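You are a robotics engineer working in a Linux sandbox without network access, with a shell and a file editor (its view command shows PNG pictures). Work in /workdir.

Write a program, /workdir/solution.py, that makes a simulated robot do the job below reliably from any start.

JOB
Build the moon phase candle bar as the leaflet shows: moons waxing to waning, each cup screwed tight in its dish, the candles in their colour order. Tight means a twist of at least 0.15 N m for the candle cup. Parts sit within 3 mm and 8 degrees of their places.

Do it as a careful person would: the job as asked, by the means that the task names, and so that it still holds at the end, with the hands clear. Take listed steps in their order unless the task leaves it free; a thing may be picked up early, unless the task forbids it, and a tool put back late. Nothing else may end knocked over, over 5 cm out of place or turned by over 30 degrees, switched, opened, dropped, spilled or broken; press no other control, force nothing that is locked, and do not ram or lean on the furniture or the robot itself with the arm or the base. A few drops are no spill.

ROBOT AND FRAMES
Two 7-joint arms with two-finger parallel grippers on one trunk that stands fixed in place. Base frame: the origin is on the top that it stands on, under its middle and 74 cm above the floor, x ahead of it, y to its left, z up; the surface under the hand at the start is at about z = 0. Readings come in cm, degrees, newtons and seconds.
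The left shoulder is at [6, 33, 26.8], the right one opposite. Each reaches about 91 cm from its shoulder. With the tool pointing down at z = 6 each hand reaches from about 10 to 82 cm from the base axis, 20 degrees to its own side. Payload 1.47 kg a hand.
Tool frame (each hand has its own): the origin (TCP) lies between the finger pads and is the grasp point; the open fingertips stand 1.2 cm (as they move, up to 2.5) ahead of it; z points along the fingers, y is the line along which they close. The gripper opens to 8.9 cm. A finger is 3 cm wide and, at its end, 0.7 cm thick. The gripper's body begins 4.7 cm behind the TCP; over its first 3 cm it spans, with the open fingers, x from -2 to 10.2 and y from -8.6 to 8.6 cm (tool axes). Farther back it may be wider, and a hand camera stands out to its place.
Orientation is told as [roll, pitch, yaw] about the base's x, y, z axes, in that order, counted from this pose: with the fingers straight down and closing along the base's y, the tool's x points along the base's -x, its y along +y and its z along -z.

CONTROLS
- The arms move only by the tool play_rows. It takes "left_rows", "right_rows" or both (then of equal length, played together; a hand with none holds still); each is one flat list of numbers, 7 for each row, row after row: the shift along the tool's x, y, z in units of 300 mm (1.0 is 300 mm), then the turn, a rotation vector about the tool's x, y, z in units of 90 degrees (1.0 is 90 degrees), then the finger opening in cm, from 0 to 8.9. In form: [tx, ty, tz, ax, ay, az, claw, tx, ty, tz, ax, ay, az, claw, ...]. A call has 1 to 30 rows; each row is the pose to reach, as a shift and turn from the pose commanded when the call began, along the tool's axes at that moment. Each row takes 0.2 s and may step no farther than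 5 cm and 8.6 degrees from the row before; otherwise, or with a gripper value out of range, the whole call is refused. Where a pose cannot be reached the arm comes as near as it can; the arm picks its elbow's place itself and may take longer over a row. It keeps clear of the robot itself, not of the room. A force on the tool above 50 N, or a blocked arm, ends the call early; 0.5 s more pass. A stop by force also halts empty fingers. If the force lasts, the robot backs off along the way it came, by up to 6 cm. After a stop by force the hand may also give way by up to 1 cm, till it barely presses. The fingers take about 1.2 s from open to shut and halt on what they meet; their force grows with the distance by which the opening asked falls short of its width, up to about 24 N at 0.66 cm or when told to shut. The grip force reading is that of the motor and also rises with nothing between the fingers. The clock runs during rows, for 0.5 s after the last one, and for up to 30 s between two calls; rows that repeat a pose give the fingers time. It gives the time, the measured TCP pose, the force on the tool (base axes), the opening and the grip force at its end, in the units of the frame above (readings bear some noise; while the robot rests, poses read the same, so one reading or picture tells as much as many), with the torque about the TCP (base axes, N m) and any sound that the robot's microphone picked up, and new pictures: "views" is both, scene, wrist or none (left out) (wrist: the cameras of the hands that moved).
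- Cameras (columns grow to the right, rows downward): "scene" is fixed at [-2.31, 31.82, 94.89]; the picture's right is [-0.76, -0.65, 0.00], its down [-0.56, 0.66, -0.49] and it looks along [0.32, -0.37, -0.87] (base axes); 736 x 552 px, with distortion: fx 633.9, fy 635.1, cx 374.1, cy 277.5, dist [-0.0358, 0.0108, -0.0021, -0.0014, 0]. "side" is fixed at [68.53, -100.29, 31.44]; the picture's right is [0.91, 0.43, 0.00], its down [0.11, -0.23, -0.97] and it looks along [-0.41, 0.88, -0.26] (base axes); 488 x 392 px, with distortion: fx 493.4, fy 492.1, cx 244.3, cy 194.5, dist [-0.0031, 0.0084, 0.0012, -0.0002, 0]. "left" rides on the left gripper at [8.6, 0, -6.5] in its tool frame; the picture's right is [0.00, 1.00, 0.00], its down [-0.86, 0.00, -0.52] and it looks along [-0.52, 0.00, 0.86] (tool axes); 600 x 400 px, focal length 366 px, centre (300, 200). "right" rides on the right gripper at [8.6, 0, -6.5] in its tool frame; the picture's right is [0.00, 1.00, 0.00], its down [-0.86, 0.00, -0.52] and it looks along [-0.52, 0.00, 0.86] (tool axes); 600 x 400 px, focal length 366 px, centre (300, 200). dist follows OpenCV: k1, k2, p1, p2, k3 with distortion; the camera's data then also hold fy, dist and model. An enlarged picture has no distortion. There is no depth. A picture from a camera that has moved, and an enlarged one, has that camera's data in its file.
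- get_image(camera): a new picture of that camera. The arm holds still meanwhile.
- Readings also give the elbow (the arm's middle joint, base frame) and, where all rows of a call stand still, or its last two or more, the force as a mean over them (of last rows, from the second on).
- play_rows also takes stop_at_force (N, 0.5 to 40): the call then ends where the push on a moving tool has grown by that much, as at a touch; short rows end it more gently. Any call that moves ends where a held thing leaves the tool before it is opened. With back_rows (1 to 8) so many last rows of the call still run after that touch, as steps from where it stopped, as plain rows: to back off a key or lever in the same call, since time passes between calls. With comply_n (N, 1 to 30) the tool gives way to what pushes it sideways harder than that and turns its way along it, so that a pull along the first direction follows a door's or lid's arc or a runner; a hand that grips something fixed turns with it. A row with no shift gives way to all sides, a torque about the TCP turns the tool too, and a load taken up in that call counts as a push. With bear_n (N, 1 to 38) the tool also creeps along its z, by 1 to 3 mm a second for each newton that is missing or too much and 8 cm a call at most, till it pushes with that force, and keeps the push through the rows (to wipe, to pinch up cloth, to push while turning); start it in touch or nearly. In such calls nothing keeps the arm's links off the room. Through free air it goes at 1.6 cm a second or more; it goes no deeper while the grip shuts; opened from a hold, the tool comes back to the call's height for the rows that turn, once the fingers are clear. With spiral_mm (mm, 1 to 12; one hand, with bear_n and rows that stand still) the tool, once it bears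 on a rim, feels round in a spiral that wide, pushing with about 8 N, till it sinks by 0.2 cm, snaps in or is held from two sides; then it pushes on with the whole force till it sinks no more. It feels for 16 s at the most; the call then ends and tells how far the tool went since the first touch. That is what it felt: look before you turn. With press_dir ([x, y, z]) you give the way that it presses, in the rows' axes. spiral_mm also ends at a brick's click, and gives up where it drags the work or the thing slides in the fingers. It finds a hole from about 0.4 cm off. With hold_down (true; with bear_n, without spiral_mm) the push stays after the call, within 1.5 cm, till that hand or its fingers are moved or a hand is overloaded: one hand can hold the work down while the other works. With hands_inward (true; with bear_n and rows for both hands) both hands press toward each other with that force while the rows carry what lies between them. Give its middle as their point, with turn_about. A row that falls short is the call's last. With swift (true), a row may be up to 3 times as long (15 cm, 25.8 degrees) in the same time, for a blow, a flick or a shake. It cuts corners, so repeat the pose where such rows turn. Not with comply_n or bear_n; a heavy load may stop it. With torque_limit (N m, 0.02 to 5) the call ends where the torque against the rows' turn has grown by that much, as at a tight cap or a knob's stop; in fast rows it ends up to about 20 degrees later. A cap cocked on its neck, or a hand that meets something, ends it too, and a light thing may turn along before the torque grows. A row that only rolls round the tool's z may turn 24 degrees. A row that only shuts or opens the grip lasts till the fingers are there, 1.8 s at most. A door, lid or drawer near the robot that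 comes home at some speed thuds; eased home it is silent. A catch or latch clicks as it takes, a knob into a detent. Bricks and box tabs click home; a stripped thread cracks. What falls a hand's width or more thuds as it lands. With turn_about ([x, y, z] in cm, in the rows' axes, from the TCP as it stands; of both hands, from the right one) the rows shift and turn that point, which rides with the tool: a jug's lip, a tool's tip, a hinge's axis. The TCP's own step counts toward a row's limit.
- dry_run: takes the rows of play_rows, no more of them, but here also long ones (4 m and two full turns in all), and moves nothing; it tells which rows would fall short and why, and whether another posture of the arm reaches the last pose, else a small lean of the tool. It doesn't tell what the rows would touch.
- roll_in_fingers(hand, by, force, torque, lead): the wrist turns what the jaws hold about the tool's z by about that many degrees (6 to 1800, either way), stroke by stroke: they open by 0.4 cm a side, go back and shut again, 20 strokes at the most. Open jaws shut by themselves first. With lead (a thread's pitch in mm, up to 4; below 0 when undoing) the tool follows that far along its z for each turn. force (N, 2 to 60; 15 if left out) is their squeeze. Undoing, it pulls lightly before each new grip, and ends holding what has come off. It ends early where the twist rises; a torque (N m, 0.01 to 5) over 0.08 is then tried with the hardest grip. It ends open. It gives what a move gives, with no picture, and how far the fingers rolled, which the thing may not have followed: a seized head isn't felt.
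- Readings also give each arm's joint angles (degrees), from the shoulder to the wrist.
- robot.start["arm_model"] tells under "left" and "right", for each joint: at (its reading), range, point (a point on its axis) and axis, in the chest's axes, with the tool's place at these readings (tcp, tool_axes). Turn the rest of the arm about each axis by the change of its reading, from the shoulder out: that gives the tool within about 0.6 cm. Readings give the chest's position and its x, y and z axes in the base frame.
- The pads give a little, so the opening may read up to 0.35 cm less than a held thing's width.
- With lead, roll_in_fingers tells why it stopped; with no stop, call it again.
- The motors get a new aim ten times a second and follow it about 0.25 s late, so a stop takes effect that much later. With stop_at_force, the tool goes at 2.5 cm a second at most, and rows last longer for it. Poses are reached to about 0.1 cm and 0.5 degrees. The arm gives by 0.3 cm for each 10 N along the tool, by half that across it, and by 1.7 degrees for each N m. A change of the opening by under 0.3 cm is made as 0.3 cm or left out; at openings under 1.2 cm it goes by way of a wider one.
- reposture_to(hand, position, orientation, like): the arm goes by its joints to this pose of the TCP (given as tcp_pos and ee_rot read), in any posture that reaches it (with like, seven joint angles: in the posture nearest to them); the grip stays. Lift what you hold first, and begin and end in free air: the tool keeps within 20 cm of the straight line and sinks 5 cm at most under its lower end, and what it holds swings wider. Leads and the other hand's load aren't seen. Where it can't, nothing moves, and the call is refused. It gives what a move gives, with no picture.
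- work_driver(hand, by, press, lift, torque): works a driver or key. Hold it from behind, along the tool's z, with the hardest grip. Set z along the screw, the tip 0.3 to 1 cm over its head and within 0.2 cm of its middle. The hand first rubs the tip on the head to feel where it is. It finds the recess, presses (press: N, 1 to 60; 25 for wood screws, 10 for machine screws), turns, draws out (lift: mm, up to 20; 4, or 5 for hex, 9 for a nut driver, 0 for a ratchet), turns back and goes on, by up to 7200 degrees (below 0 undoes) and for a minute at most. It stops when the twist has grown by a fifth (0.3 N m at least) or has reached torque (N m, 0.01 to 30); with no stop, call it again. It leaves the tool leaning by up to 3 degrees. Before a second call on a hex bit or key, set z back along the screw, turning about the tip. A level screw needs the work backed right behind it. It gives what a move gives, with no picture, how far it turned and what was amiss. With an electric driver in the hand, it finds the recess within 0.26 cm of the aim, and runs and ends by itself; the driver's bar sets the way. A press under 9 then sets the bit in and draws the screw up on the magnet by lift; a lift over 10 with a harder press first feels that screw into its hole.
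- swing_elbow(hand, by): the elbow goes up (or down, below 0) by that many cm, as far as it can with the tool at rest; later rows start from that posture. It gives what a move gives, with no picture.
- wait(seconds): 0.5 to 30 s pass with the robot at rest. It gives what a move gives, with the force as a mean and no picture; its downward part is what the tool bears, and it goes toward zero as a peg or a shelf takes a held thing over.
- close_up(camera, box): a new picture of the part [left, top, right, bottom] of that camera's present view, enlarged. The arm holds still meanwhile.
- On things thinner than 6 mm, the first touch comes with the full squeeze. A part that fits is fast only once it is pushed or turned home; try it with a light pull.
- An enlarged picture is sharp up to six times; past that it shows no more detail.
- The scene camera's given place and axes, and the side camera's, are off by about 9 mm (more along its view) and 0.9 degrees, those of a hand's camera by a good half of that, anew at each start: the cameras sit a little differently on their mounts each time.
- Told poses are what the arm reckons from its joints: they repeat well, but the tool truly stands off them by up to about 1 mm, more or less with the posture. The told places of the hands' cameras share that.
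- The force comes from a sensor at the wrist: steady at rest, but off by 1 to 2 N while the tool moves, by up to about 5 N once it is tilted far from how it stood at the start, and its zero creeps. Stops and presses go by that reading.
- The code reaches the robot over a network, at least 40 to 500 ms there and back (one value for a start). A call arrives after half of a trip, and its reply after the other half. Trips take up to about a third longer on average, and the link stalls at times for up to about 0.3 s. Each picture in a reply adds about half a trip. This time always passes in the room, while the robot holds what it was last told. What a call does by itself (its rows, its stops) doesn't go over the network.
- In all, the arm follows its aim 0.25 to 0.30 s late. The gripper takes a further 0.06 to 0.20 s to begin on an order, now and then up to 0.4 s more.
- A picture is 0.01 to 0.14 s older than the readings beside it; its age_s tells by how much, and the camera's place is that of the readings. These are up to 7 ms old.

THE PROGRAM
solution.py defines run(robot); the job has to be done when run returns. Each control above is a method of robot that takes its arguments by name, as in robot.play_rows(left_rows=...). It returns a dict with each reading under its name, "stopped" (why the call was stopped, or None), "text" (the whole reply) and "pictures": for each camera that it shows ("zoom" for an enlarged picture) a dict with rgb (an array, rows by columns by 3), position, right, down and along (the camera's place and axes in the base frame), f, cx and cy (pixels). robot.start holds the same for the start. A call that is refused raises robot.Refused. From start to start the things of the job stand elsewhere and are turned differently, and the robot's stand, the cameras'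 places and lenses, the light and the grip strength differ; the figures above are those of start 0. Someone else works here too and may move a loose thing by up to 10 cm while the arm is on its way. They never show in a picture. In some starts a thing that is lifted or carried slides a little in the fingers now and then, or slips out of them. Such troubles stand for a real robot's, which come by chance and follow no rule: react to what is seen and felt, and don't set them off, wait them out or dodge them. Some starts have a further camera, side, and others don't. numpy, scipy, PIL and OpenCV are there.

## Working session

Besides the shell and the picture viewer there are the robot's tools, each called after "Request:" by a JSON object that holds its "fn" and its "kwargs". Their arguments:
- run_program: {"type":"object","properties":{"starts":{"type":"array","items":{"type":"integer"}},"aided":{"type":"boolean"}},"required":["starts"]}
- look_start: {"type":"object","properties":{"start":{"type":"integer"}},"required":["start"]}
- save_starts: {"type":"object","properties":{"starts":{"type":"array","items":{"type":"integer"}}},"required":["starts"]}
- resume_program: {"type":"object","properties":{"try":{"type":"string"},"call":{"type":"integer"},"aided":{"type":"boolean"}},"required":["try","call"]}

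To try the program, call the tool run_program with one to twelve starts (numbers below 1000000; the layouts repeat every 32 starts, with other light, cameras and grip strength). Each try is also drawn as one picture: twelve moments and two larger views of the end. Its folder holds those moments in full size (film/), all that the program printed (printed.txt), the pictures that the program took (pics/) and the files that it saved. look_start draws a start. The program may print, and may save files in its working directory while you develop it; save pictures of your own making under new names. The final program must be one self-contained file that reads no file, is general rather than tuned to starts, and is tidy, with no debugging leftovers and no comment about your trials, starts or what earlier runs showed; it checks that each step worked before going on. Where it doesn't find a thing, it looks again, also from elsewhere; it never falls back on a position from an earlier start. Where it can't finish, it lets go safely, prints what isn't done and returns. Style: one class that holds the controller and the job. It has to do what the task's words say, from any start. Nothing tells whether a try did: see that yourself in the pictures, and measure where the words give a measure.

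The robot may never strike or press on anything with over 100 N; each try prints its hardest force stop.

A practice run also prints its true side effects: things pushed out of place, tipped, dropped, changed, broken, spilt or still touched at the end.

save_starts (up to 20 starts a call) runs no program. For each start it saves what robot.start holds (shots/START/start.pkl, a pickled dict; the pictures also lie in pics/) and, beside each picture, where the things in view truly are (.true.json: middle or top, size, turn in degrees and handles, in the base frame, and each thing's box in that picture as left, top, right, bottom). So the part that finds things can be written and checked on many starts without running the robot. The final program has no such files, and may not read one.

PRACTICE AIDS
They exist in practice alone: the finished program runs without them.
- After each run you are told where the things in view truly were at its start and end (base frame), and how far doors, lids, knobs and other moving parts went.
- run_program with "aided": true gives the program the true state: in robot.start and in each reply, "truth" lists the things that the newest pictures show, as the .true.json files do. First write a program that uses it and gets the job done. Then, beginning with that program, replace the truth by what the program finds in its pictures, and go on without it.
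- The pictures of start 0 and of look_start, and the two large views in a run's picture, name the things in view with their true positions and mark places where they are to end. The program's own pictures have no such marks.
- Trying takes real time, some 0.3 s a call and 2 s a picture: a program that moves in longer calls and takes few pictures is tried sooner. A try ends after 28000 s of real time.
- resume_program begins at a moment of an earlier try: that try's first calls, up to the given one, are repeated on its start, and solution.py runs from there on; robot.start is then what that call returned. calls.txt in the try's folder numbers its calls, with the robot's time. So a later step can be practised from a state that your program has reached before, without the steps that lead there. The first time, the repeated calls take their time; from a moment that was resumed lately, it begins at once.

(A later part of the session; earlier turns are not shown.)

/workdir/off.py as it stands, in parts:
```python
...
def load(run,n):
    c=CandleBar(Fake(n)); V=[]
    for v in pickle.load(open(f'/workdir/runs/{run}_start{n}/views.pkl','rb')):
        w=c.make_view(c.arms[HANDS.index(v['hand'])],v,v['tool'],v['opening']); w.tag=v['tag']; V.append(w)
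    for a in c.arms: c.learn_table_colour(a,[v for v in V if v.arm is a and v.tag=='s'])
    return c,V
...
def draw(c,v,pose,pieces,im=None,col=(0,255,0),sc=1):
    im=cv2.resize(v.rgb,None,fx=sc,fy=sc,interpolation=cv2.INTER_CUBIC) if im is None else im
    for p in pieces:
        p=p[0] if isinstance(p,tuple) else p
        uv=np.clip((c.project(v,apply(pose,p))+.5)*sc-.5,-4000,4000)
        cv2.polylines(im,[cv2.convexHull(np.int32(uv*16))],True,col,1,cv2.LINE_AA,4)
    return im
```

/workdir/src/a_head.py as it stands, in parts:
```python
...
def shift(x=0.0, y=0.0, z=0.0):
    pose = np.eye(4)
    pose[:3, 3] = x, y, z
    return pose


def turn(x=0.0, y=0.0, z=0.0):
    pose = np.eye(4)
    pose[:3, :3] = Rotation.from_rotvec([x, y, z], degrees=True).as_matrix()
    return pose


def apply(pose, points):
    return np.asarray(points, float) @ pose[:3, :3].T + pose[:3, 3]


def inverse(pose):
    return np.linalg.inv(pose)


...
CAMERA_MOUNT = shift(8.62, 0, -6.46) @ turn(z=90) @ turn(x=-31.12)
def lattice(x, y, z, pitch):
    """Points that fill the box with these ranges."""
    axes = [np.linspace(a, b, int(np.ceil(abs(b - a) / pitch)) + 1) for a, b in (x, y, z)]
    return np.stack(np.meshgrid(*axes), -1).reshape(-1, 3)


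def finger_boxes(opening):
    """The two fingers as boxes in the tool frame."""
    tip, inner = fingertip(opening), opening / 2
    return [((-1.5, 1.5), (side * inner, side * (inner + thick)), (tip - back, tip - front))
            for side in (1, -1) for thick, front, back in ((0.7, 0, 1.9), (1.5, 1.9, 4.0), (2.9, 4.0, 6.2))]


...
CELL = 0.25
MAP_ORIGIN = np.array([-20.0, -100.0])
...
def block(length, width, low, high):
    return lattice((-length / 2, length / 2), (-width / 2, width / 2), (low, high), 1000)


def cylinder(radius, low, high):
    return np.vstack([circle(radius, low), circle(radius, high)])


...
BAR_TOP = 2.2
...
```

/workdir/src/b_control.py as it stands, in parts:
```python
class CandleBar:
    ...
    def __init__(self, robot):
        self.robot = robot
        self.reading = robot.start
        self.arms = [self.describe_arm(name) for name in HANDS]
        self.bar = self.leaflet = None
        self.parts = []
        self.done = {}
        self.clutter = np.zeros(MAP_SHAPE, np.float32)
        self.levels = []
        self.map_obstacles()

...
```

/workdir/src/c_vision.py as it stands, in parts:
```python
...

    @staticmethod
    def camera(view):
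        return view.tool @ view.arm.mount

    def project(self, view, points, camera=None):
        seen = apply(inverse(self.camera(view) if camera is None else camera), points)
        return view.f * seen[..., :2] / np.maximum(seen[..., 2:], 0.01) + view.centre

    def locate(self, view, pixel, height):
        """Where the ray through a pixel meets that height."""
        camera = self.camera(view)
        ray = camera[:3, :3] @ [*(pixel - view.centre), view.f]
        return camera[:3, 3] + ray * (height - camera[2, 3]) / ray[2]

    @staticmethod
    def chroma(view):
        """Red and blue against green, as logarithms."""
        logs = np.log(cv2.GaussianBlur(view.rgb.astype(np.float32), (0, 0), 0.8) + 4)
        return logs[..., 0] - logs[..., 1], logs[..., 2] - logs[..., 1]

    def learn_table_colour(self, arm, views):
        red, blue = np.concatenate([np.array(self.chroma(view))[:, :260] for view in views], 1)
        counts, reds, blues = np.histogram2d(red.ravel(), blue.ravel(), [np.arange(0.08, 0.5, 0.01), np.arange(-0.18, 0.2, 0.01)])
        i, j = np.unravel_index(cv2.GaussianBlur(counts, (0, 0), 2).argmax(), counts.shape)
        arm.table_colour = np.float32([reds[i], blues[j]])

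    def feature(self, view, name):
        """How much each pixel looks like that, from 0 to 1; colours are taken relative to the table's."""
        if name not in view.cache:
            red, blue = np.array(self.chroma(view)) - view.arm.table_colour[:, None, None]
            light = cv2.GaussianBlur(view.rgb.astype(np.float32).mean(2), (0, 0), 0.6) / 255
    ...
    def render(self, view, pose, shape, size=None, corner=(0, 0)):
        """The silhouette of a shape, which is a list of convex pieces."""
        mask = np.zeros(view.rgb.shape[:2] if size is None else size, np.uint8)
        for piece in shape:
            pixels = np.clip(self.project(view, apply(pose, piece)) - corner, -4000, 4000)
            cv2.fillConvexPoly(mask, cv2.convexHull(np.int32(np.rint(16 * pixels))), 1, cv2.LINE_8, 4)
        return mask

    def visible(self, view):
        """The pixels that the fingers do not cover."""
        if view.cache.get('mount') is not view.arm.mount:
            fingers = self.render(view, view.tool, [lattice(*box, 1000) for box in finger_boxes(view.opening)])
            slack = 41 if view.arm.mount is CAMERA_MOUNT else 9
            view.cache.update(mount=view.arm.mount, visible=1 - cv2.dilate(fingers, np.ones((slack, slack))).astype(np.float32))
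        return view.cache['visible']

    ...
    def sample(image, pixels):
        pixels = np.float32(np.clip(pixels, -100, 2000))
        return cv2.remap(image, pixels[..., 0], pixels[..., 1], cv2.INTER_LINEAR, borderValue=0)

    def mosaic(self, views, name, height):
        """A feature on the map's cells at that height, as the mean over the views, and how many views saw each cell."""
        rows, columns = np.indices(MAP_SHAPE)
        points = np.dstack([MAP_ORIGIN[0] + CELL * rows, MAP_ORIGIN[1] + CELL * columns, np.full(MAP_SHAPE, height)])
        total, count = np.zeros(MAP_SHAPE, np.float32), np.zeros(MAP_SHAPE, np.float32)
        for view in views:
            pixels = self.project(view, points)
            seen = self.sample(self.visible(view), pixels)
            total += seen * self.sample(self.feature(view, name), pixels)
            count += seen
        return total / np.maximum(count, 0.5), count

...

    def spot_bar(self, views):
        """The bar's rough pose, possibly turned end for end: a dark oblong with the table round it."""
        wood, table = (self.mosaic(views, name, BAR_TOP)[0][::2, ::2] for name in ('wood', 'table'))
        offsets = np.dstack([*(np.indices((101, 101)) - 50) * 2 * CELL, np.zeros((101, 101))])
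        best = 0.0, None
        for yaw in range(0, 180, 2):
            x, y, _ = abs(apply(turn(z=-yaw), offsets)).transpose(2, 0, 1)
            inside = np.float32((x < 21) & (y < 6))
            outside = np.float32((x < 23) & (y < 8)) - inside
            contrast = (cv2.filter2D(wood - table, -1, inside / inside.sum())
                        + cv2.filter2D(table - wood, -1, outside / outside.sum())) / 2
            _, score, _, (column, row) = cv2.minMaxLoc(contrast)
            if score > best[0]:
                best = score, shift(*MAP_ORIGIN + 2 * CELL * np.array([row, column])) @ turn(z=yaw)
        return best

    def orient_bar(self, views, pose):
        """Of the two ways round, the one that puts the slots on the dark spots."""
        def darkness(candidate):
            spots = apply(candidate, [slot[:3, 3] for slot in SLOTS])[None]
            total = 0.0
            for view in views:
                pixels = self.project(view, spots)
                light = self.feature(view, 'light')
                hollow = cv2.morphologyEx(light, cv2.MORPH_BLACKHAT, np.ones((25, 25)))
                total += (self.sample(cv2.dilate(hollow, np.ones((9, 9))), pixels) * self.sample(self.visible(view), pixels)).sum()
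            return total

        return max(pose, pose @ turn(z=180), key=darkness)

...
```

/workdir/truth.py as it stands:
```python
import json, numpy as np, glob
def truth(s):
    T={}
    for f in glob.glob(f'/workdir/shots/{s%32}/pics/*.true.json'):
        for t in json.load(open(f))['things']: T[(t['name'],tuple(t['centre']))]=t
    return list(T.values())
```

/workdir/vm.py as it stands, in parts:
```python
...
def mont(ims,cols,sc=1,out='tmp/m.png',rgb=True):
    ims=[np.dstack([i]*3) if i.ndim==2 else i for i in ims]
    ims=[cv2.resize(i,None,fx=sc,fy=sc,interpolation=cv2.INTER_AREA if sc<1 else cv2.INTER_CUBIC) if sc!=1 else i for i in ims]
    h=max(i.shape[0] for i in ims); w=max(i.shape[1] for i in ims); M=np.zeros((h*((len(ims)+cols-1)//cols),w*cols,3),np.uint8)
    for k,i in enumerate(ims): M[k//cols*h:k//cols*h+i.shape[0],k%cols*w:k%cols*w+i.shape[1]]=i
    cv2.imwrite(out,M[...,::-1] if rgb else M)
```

View /workdir/tmp/m.png

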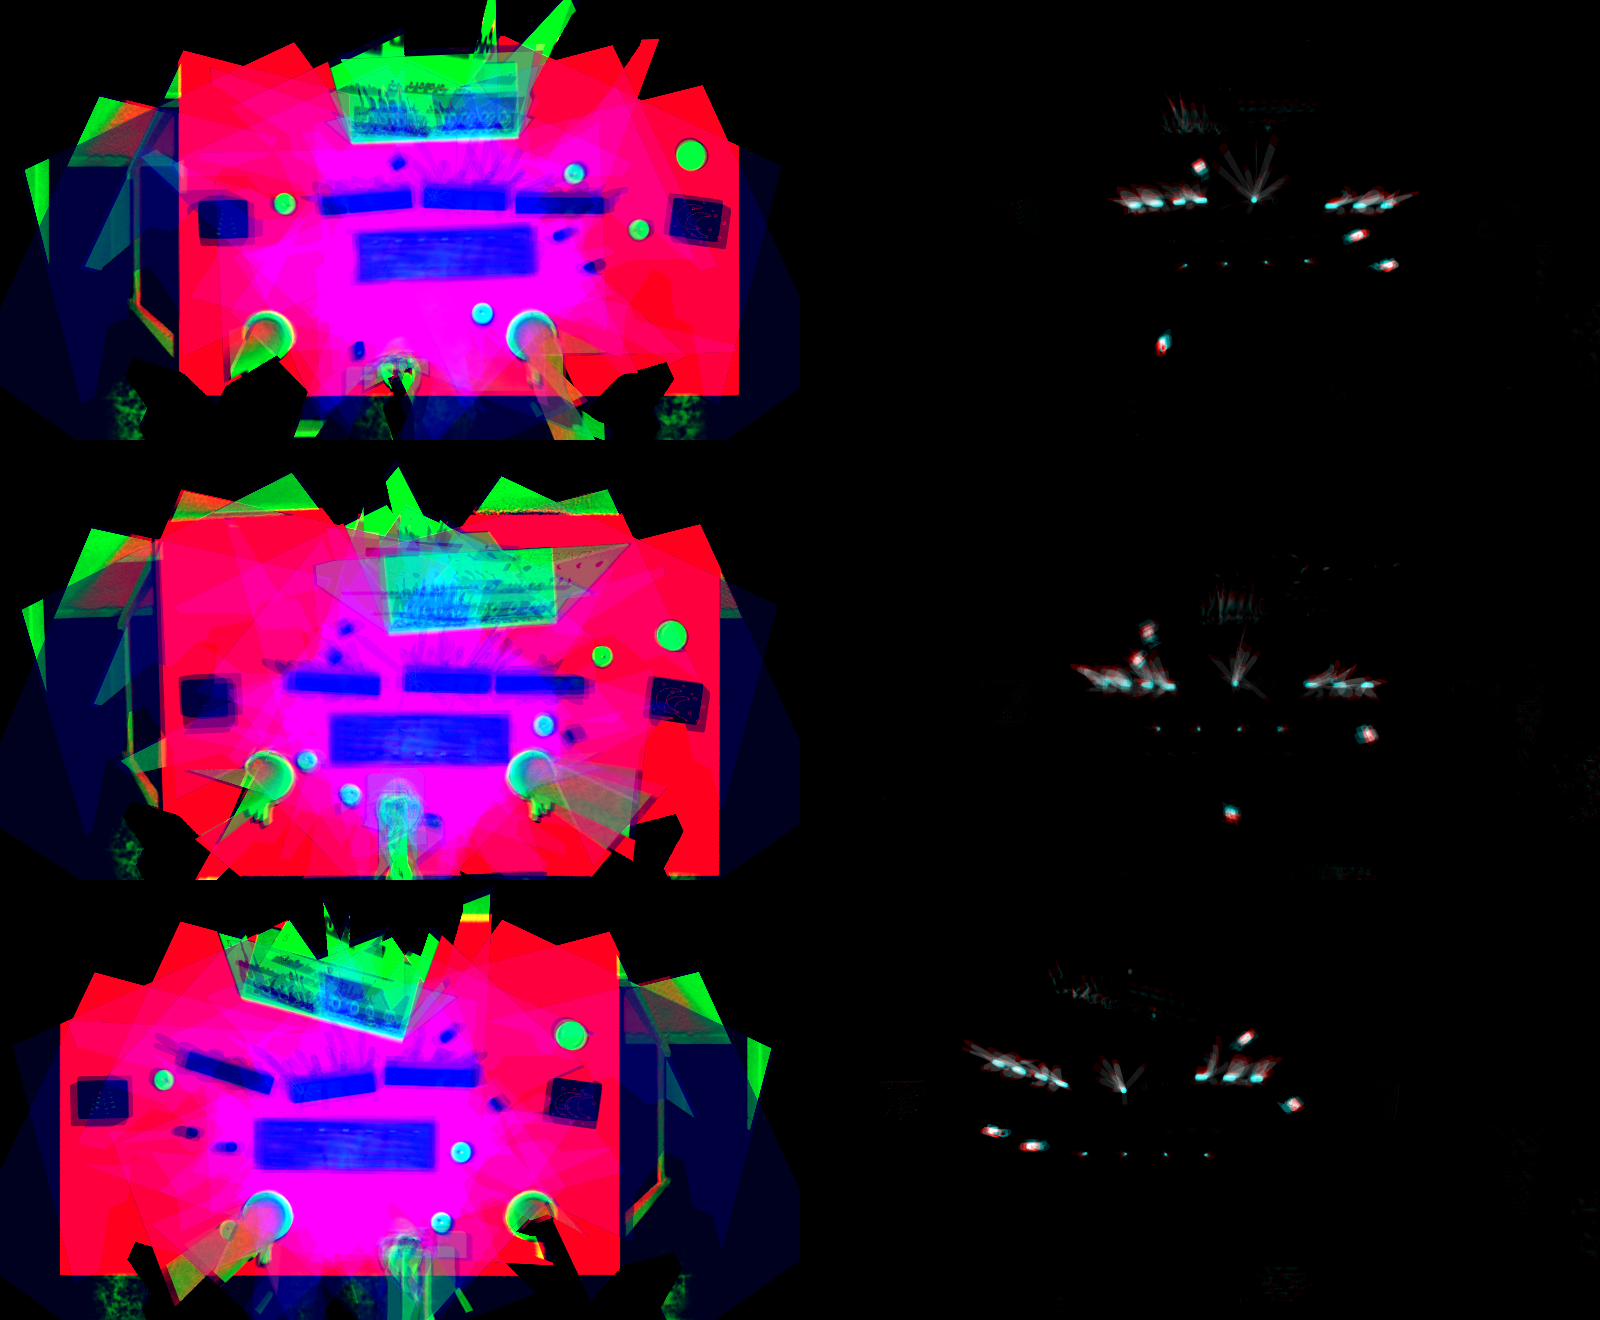

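```bash
cd /workdir; python - <<'EOF'
s=open('src/c_vision.py').read()
a=s.index("    def spot_bar(self"); b=s.index("    def orient_bar(self")
s=s[:a]+'''    @staticmethod
    def spot(yaws, layers):
        """The flat pose at which (map, region) pairs agree best; a region tells which local x, y belong to it."""
        offsets = np.dstack([*(np.indices((101, 101)) - 50) * 2 * CELL, np.zeros((101, 101))])
        best = 0.0, np.eye(4)
        for yaw in yaws:
            x, y, _ = apply(turn(z=-yaw), offsets).transpose(2, 0, 1)
            response = np.mean([cv2.filter2D(chart[::2, ::2], -1, np.float32(region(x, y) / region(x, y).sum()))
                                for chart, region in layers], 0)
            _, score, _, (column, row) = cv2.minMaxLoc(response)
            if score > best[0]:
                best = score, shift(*MAP_ORIGIN + 2 * CELL * np.array([row, column])) @ turn(z=yaw)
        return best

    def spot_bar(self, views):
        """A dark oblong with the table round it; it may come out turned end for end."""
        contrast = self.mosaic(views, 'wood', BAR_TOP)[0] - self.mosaic(views, 'table', BAR_TOP)[0]
        return self.spot(range(0, 180, 2), [
            (contrast, lambda x, y: (abs(x) < 21) & (abs(y) < 6)),
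            (-contrast, lambda x, y: abs(np.maximum(abs(x) - 21, abs(y) - 6) - 1) < 1)])

    def spot_leaflet(self, views):
        """The middle of the leaflet's lower edge, with x pointing the way it leans."""
        contrast = self.mosaic(views, 'grey', 0)[0] - self.mosaic(views, 'table', 0)[0]
        return self.spot(range(-60, 61, 2), [
            (contrast, lambda x, y: (abs(x - 2) < 2) & (abs(y) < 21)),
            (-contrast, lambda x, y: (abs(x + 1) < 1) & (abs(y) < 21)),
            (-contrast, lambda x, y: (abs(x - 1) < 1) & (abs(abs(y) - 22) < 1))])

'''+s[b:]
s=s.replace('''            fingers = self.render(view, view.tool, [lattice(*box, 1000) for box in finger_boxes(view.opening)])
            slack = 41 if view.arm.mount is CAMERA_MOUNT else 9
            view.cache.update(mount=view.arm.mount, visible=1 - cv2.dilate(fingers, np.ones((slack, slack))).astype(np.float32))
''','''            hidden = self.render(view, view.tool, [lattice(*box, 1000) for box in finger_boxes(view.opening)])
            slack = 41 if view.arm.mount is CAMERA_MOUNT else 9
            hidden = cv2.dilate(hidden, np.ones((slack, slack))) | self.render(view, np.eye(4), self.uprights)
            view.cache.update(mount=view.arm.mount, visible=np.float32(1 - hidden))
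''').replace('"""The pixels that the fingers do not cover."""','"""The pixels that the robot does not cover."""')
s=s.replace('''            pixels = np.clip(self.project(view, apply(pose, piece)) - corner, -4000, 4000)
''','''            points = apply(pose, piece)
            if apply(inverse(self.camera(view)), points)[:, 2].min() < 1:
                continue
            pixels = np.clip(self.project(view, points) - corner, -4000, 4000)
''')
s=s.replace('''    def mosaic(self, views, name, height):
        """A feature on the map's cells at that height, as the mean over the views, and how many views saw each cell."""''','''    def mosaic(self, views, name, height, counted=()):
        """A feature on the map's cells at that height, as the mean over the views, and how many views saw each cell.

        The counted parts are taken to have the feature.
        """''')
s=s.replace('''            total += seen * self.sample(self.feature(view, name), pixels)
''','''            image = self.feature(view, name)
            for part in counted:
                image = np.maximum(image, cv2.dilate(self.render(view, part.pose, part.body), np.ones((9, 9))))
            total += seen * self.sample(image, pixels)
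''')
open('src/c_vision.py','w').write(s)
s=open('src/b_control.py').read()
s=s.replace("        self.bar = self.leaflet = None\n","""        self.uprights = [apply(shift(*arm.shoulder[:2]), cylinder(5, z, z + 6)) for arm in self.arms for z in range(1, 30, 6)]
        self.uprights += MAST
        self.bar = self.leaflet = None
""")
open('src/b_control.py','w').write(s)
EOF
cat >> src/a_head.py <<'EOF'
MAST = [cylinder(4.6, 0, 7), lattice((-9.5, 6.5), (-3, 3), (7, 8.6), 1000)] + [
    np.vstack([apply(shift(0.5 - 0.2 * (z - 8)), block(3, 3, z, z)) for z in (low, low + 8)]) for low in range(8, 48, 8)]
EOF
cat > tmp/o3.py <<'EOF'
exec(open('off.py').read())
cal=pickle.load(open('tmp/cal.pkl','rb'))
ims=[]
for n in (0,1,2,3,4,11,13,16):
    c,V=load('015',n)
    print(n,'raw %.2f'%c.spot_leaflet([v for v in V if v.tag=='s'])[0],end=' ')
    for a in c.arms:
        if (n,a.name) in cal: a.mount,Q=cal[n,a.name]
    sc,P=c.spot_leaflet(V); print('%.2f'%sc,P[:2,3],yaw(P))
    if n==3:
        face=lambda t,S:np.array([[0,-21,0],[0,21,0],[S*np.sin(t),21,S*np.cos(t)],[S*np.sin(t),-21,S*np.cos(t)]])
        for k in (5,6,2): ims.append(draw(c,V[k],P,[face(np.radians(30),33)]))
        for k in (11,12,17,18,20,22): ims.append(draw(c,V[k],np.eye(4),[u for u in c.uprights if apply(inverse(c.camera(V[k])),u)[:,2].min()>1]))
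mont(ims,3)
EOF
python tmp/o3.py
```

```text
0 raw 0.72 0.74 [54. -8.] 0.0
1 raw 0.72 0.73 [51.5  2.5] 0.0
2 raw 0.69 0.71 [ 54. -13.] 8.0
3 raw 0.73 0.73 [ 42.  -15.5] 0.0
4 raw 0.72 0.70 [51.5 21.5] -15.999999999999996
11 raw 0.70 0.71 [49.5 -5.5] 0.0
13 raw 0.71 0.75 [ 49. -36.] 0.0
16 raw 0.67 0.73 [55.  21.5] -18.0
```

View /workdir/tmp/m.png

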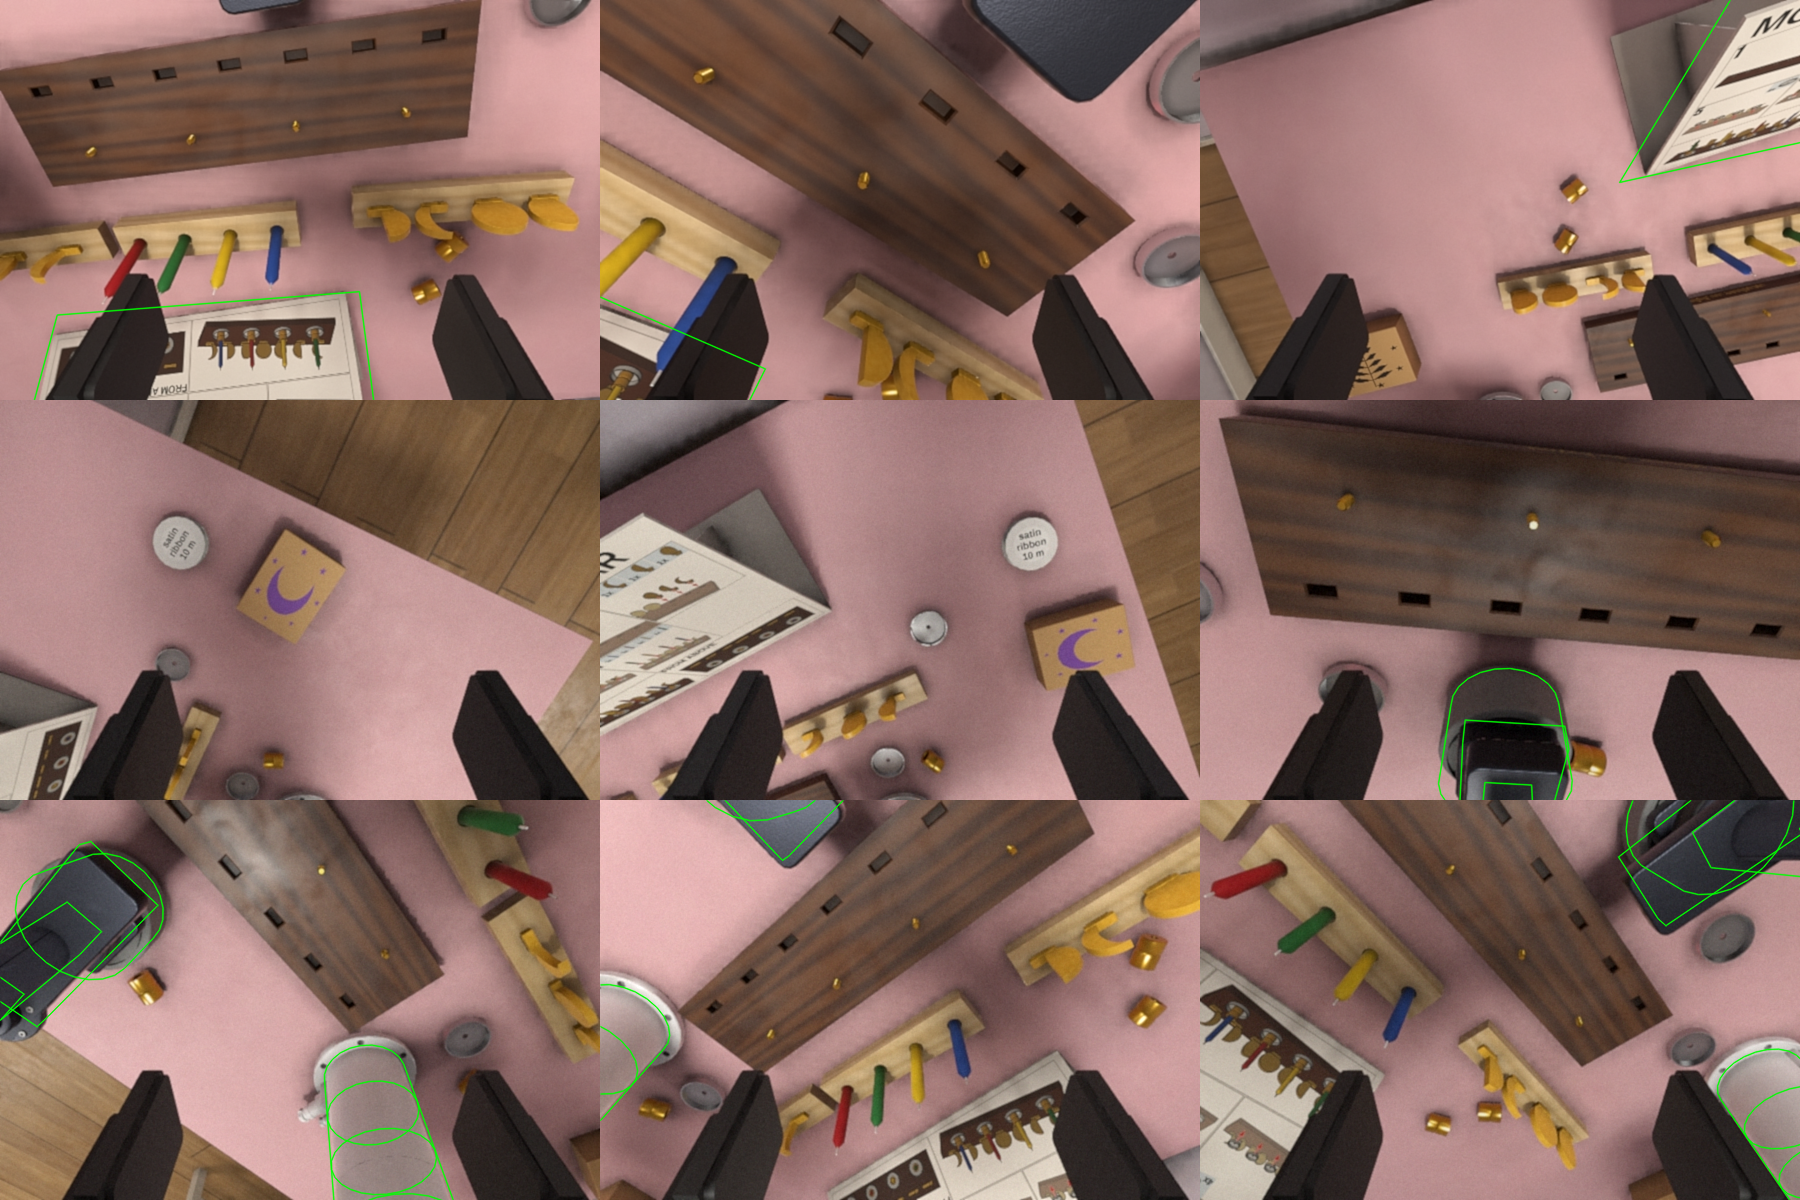

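```bash
cd /workdir; ls; cat build.sh; cat src/a_head.py
```

```text
build.sh
cal0.py
dev
exp2lib.py
explib.py
model0.py
mont.py
off.py
pics
runs
shots
solution.py
src
start0
tmp
truth.py
vis.py
vm.py
#!/bin/bash
# usage: build.sh [dev tail]
cd /workdir; cat src/[a-z]_*.py $1 > solution.py; python -c "import ast;ast.parse(open('solution.py').read())" && wc -l solution.py
"""Builds the moon phase candle bar: seven moons, four dishes, four cups and four candles.

Lengths are in cm and angles in degrees. A pose is a 4 x 4 matrix in the robot's base frame.
Everything is found with the two hand cameras, whose mounts are calibrated on the bar first.
"""
from types import SimpleNamespace

import cv2
import numpy as np
from scipy.optimize import least_squares
from scipy.spatial.transform import Rotation

HANDS = ('left', 'right')
UP = np.array([0.0, 0.0, 1.0])
TOOL_DOWN = np.diag([-1.0, 1.0, -1.0, 1.0])


def shift(x=0.0, y=0.0, z=0.0):
    pose = np.eye(4)
    pose[:3, 3] = x, y, z
    return pose


def turn(x=0.0, y=0.0, z=0.0):
    pose = np.eye(4)
    pose[:3, :3] = Rotation.from_rotvec([x, y, z], degrees=True).as_matrix()
    return pose


def apply(pose, points):
    return np.asarray(points, float) @ pose[:3, :3].T + pose[:3, 3]


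def inverse(pose):
    return np.linalg.inv(pose)


def rotvec(pose):
    return Rotation.from_matrix(pose[..., :3, :3]).as_rotvec(degrees=True)


def bearing(vector):
    return np.degrees(np.arctan2(vector[..., 1], vector[..., 0]))


def wrap(angle):
    return (angle + 180) % 360 - 180


def hand_pose(point, azimuth, tilt=0.0):
    """Fingers down at the point, the camera on the side of the azimuth and raised by the tilt."""
    return shift(*point) @ turn(z=azimuth + 180) @ TOOL_DOWN @ turn(y=tilt)


def fingertip(opening):
    """How far the fingertips stand ahead of the TCP."""
    return np.sqrt(30.25 - (opening / 2 - 0.9) ** 2) - 3.0


CAMERA_MOUNT = shift(8.62, 0, -6.46) @ turn(z=90) @ turn(x=-31.12)


def lattice(x, y, z, pitch):
    """Points that fill the box with these ranges."""
    axes = [np.linspace(a, b, int(np.ceil(abs(b - a) / pitch)) + 1) for a, b in (x, y, z)]
    return np.stack(np.meshgrid(*axes), -1).reshape(-1, 3)


def finger_boxes(opening):
    """The two fingers as boxes in the tool frame."""
    tip, inner = fingertip(opening), opening / 2
    return [((-1.5, 1.5), (side * inner, side * (inner + thick)), (tip - back, tip - front))
            for side in (1, -1) for thick, front, back in ((0.7, 0, 1.9), (1.5, 1.9, 4.0), (2.9, 4.0, 6.2))]


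def hand_spheres(opening):
    """Rows of x, y, z and radius that cover the hand and its camera, in the tool frame."""
    reach = 5.3 + 0.34 * opening
    body = [((-1.5, 1.5), (-reach, reach), (-8, -4.5)), ((-3.2, 3.2), (-4.5, 4.5), (-14, -6.5)),
            ((-4.8, -4.8), (-2, 2), (-11, -8)), ((5, 7), (0, 0), (-10.5, -9)), ((8, 10.2), (-1.2, 1.2), (-9, -6.2))]
    parts = [(lattice(*box, 1.0 if i % 3 < 2 else 1.5), 0.1 + 0.15 * (i % 3)) for i, box in enumerate(finger_boxes(opening))]
    parts += [(lattice(*box, 2.0), 1.0) for box in body]
    return np.vstack([np.c_[points, np.full(len(points), radius)] for points, radius in parts])


class Setback(Exception):
    """A step did not work out; it may be tried again."""


CELL = 0.25
MAP_ORIGIN = np.array([-20.0, -100.0])
MAP_SHAPE = (440, 800)


def circle(radius, z=0.0, count=24):
    angles = np.linspace(0, 2 * np.pi, count, endpoint=False)
    return np.c_[radius * np.cos(angles), radius * np.sin(angles), np.full(count, z)]


def ramp(values, zero, one):
    return np.clip((values - zero) / (one - zero), 0, 1)


def block(length, width, low, high):
    return lattice((-length / 2, length / 2), (-width / 2, width / 2), (low, high), 1000)


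def cylinder(radius, low, high):
    return np.vstack([circle(radius, low), circle(radius, high)])


def moon_shape(terminator):
    """A foot and a disc, in slices. The origin is under the foot; the round side faces +x."""
    angles = np.radians(np.linspace(-90, 90, 13))
    rims = [[[x, y, 2.8 + 2.5 * np.sin(angle)] for x in 2.5 * np.cos(angle) * np.array([1, terminator])
             for y in (-0.4, 0.4)] for angle in angles]
    return [block(2.8, 1.0, 0, 0.65)] + [np.array(a + b) for a, b in zip(rims, rims[1:])]


BAR_TOP = 2.2
RACK_TOP = 2.0
SLOTS = [shift(5.8 * (i - 3), 3.4, BAR_TOP) for i in range(7)]
STUDS = [shift(10 * (i - 1.5), -2.6, BAR_TOP) for i in range(4)]
MOONS = {'crescent': moon_shape(0.4), 'half': moon_shape(0.0), 'gibbous': moon_shape(-0.48), 'full': moon_shape(-1.0)}
DISH = [circle(2.6, 1.1, 48)]
CUP = [cylinder(1.2, -1.55, 1.55)]
CANDLE = [np.vstack([cylinder(0.65, 0, 9.2), circle(0.2, 10)])]
SLOT_HOLE = block(1.92, 0.87, -0.08, -0.08)
STUD = cylinder(0.27, 0.05, 1.12)
MAST = [cylinder(4.6, 0, 7), lattice((-9.5, 6.5), (-3, 3), (7, 8.6), 1000)] + [
    np.vstack([apply(shift(0.5 - 0.2 * (z - 8)), block(3, 3, z, z)) for z in (low, low + 8)]) for low in range(8, 48, 8)]
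```

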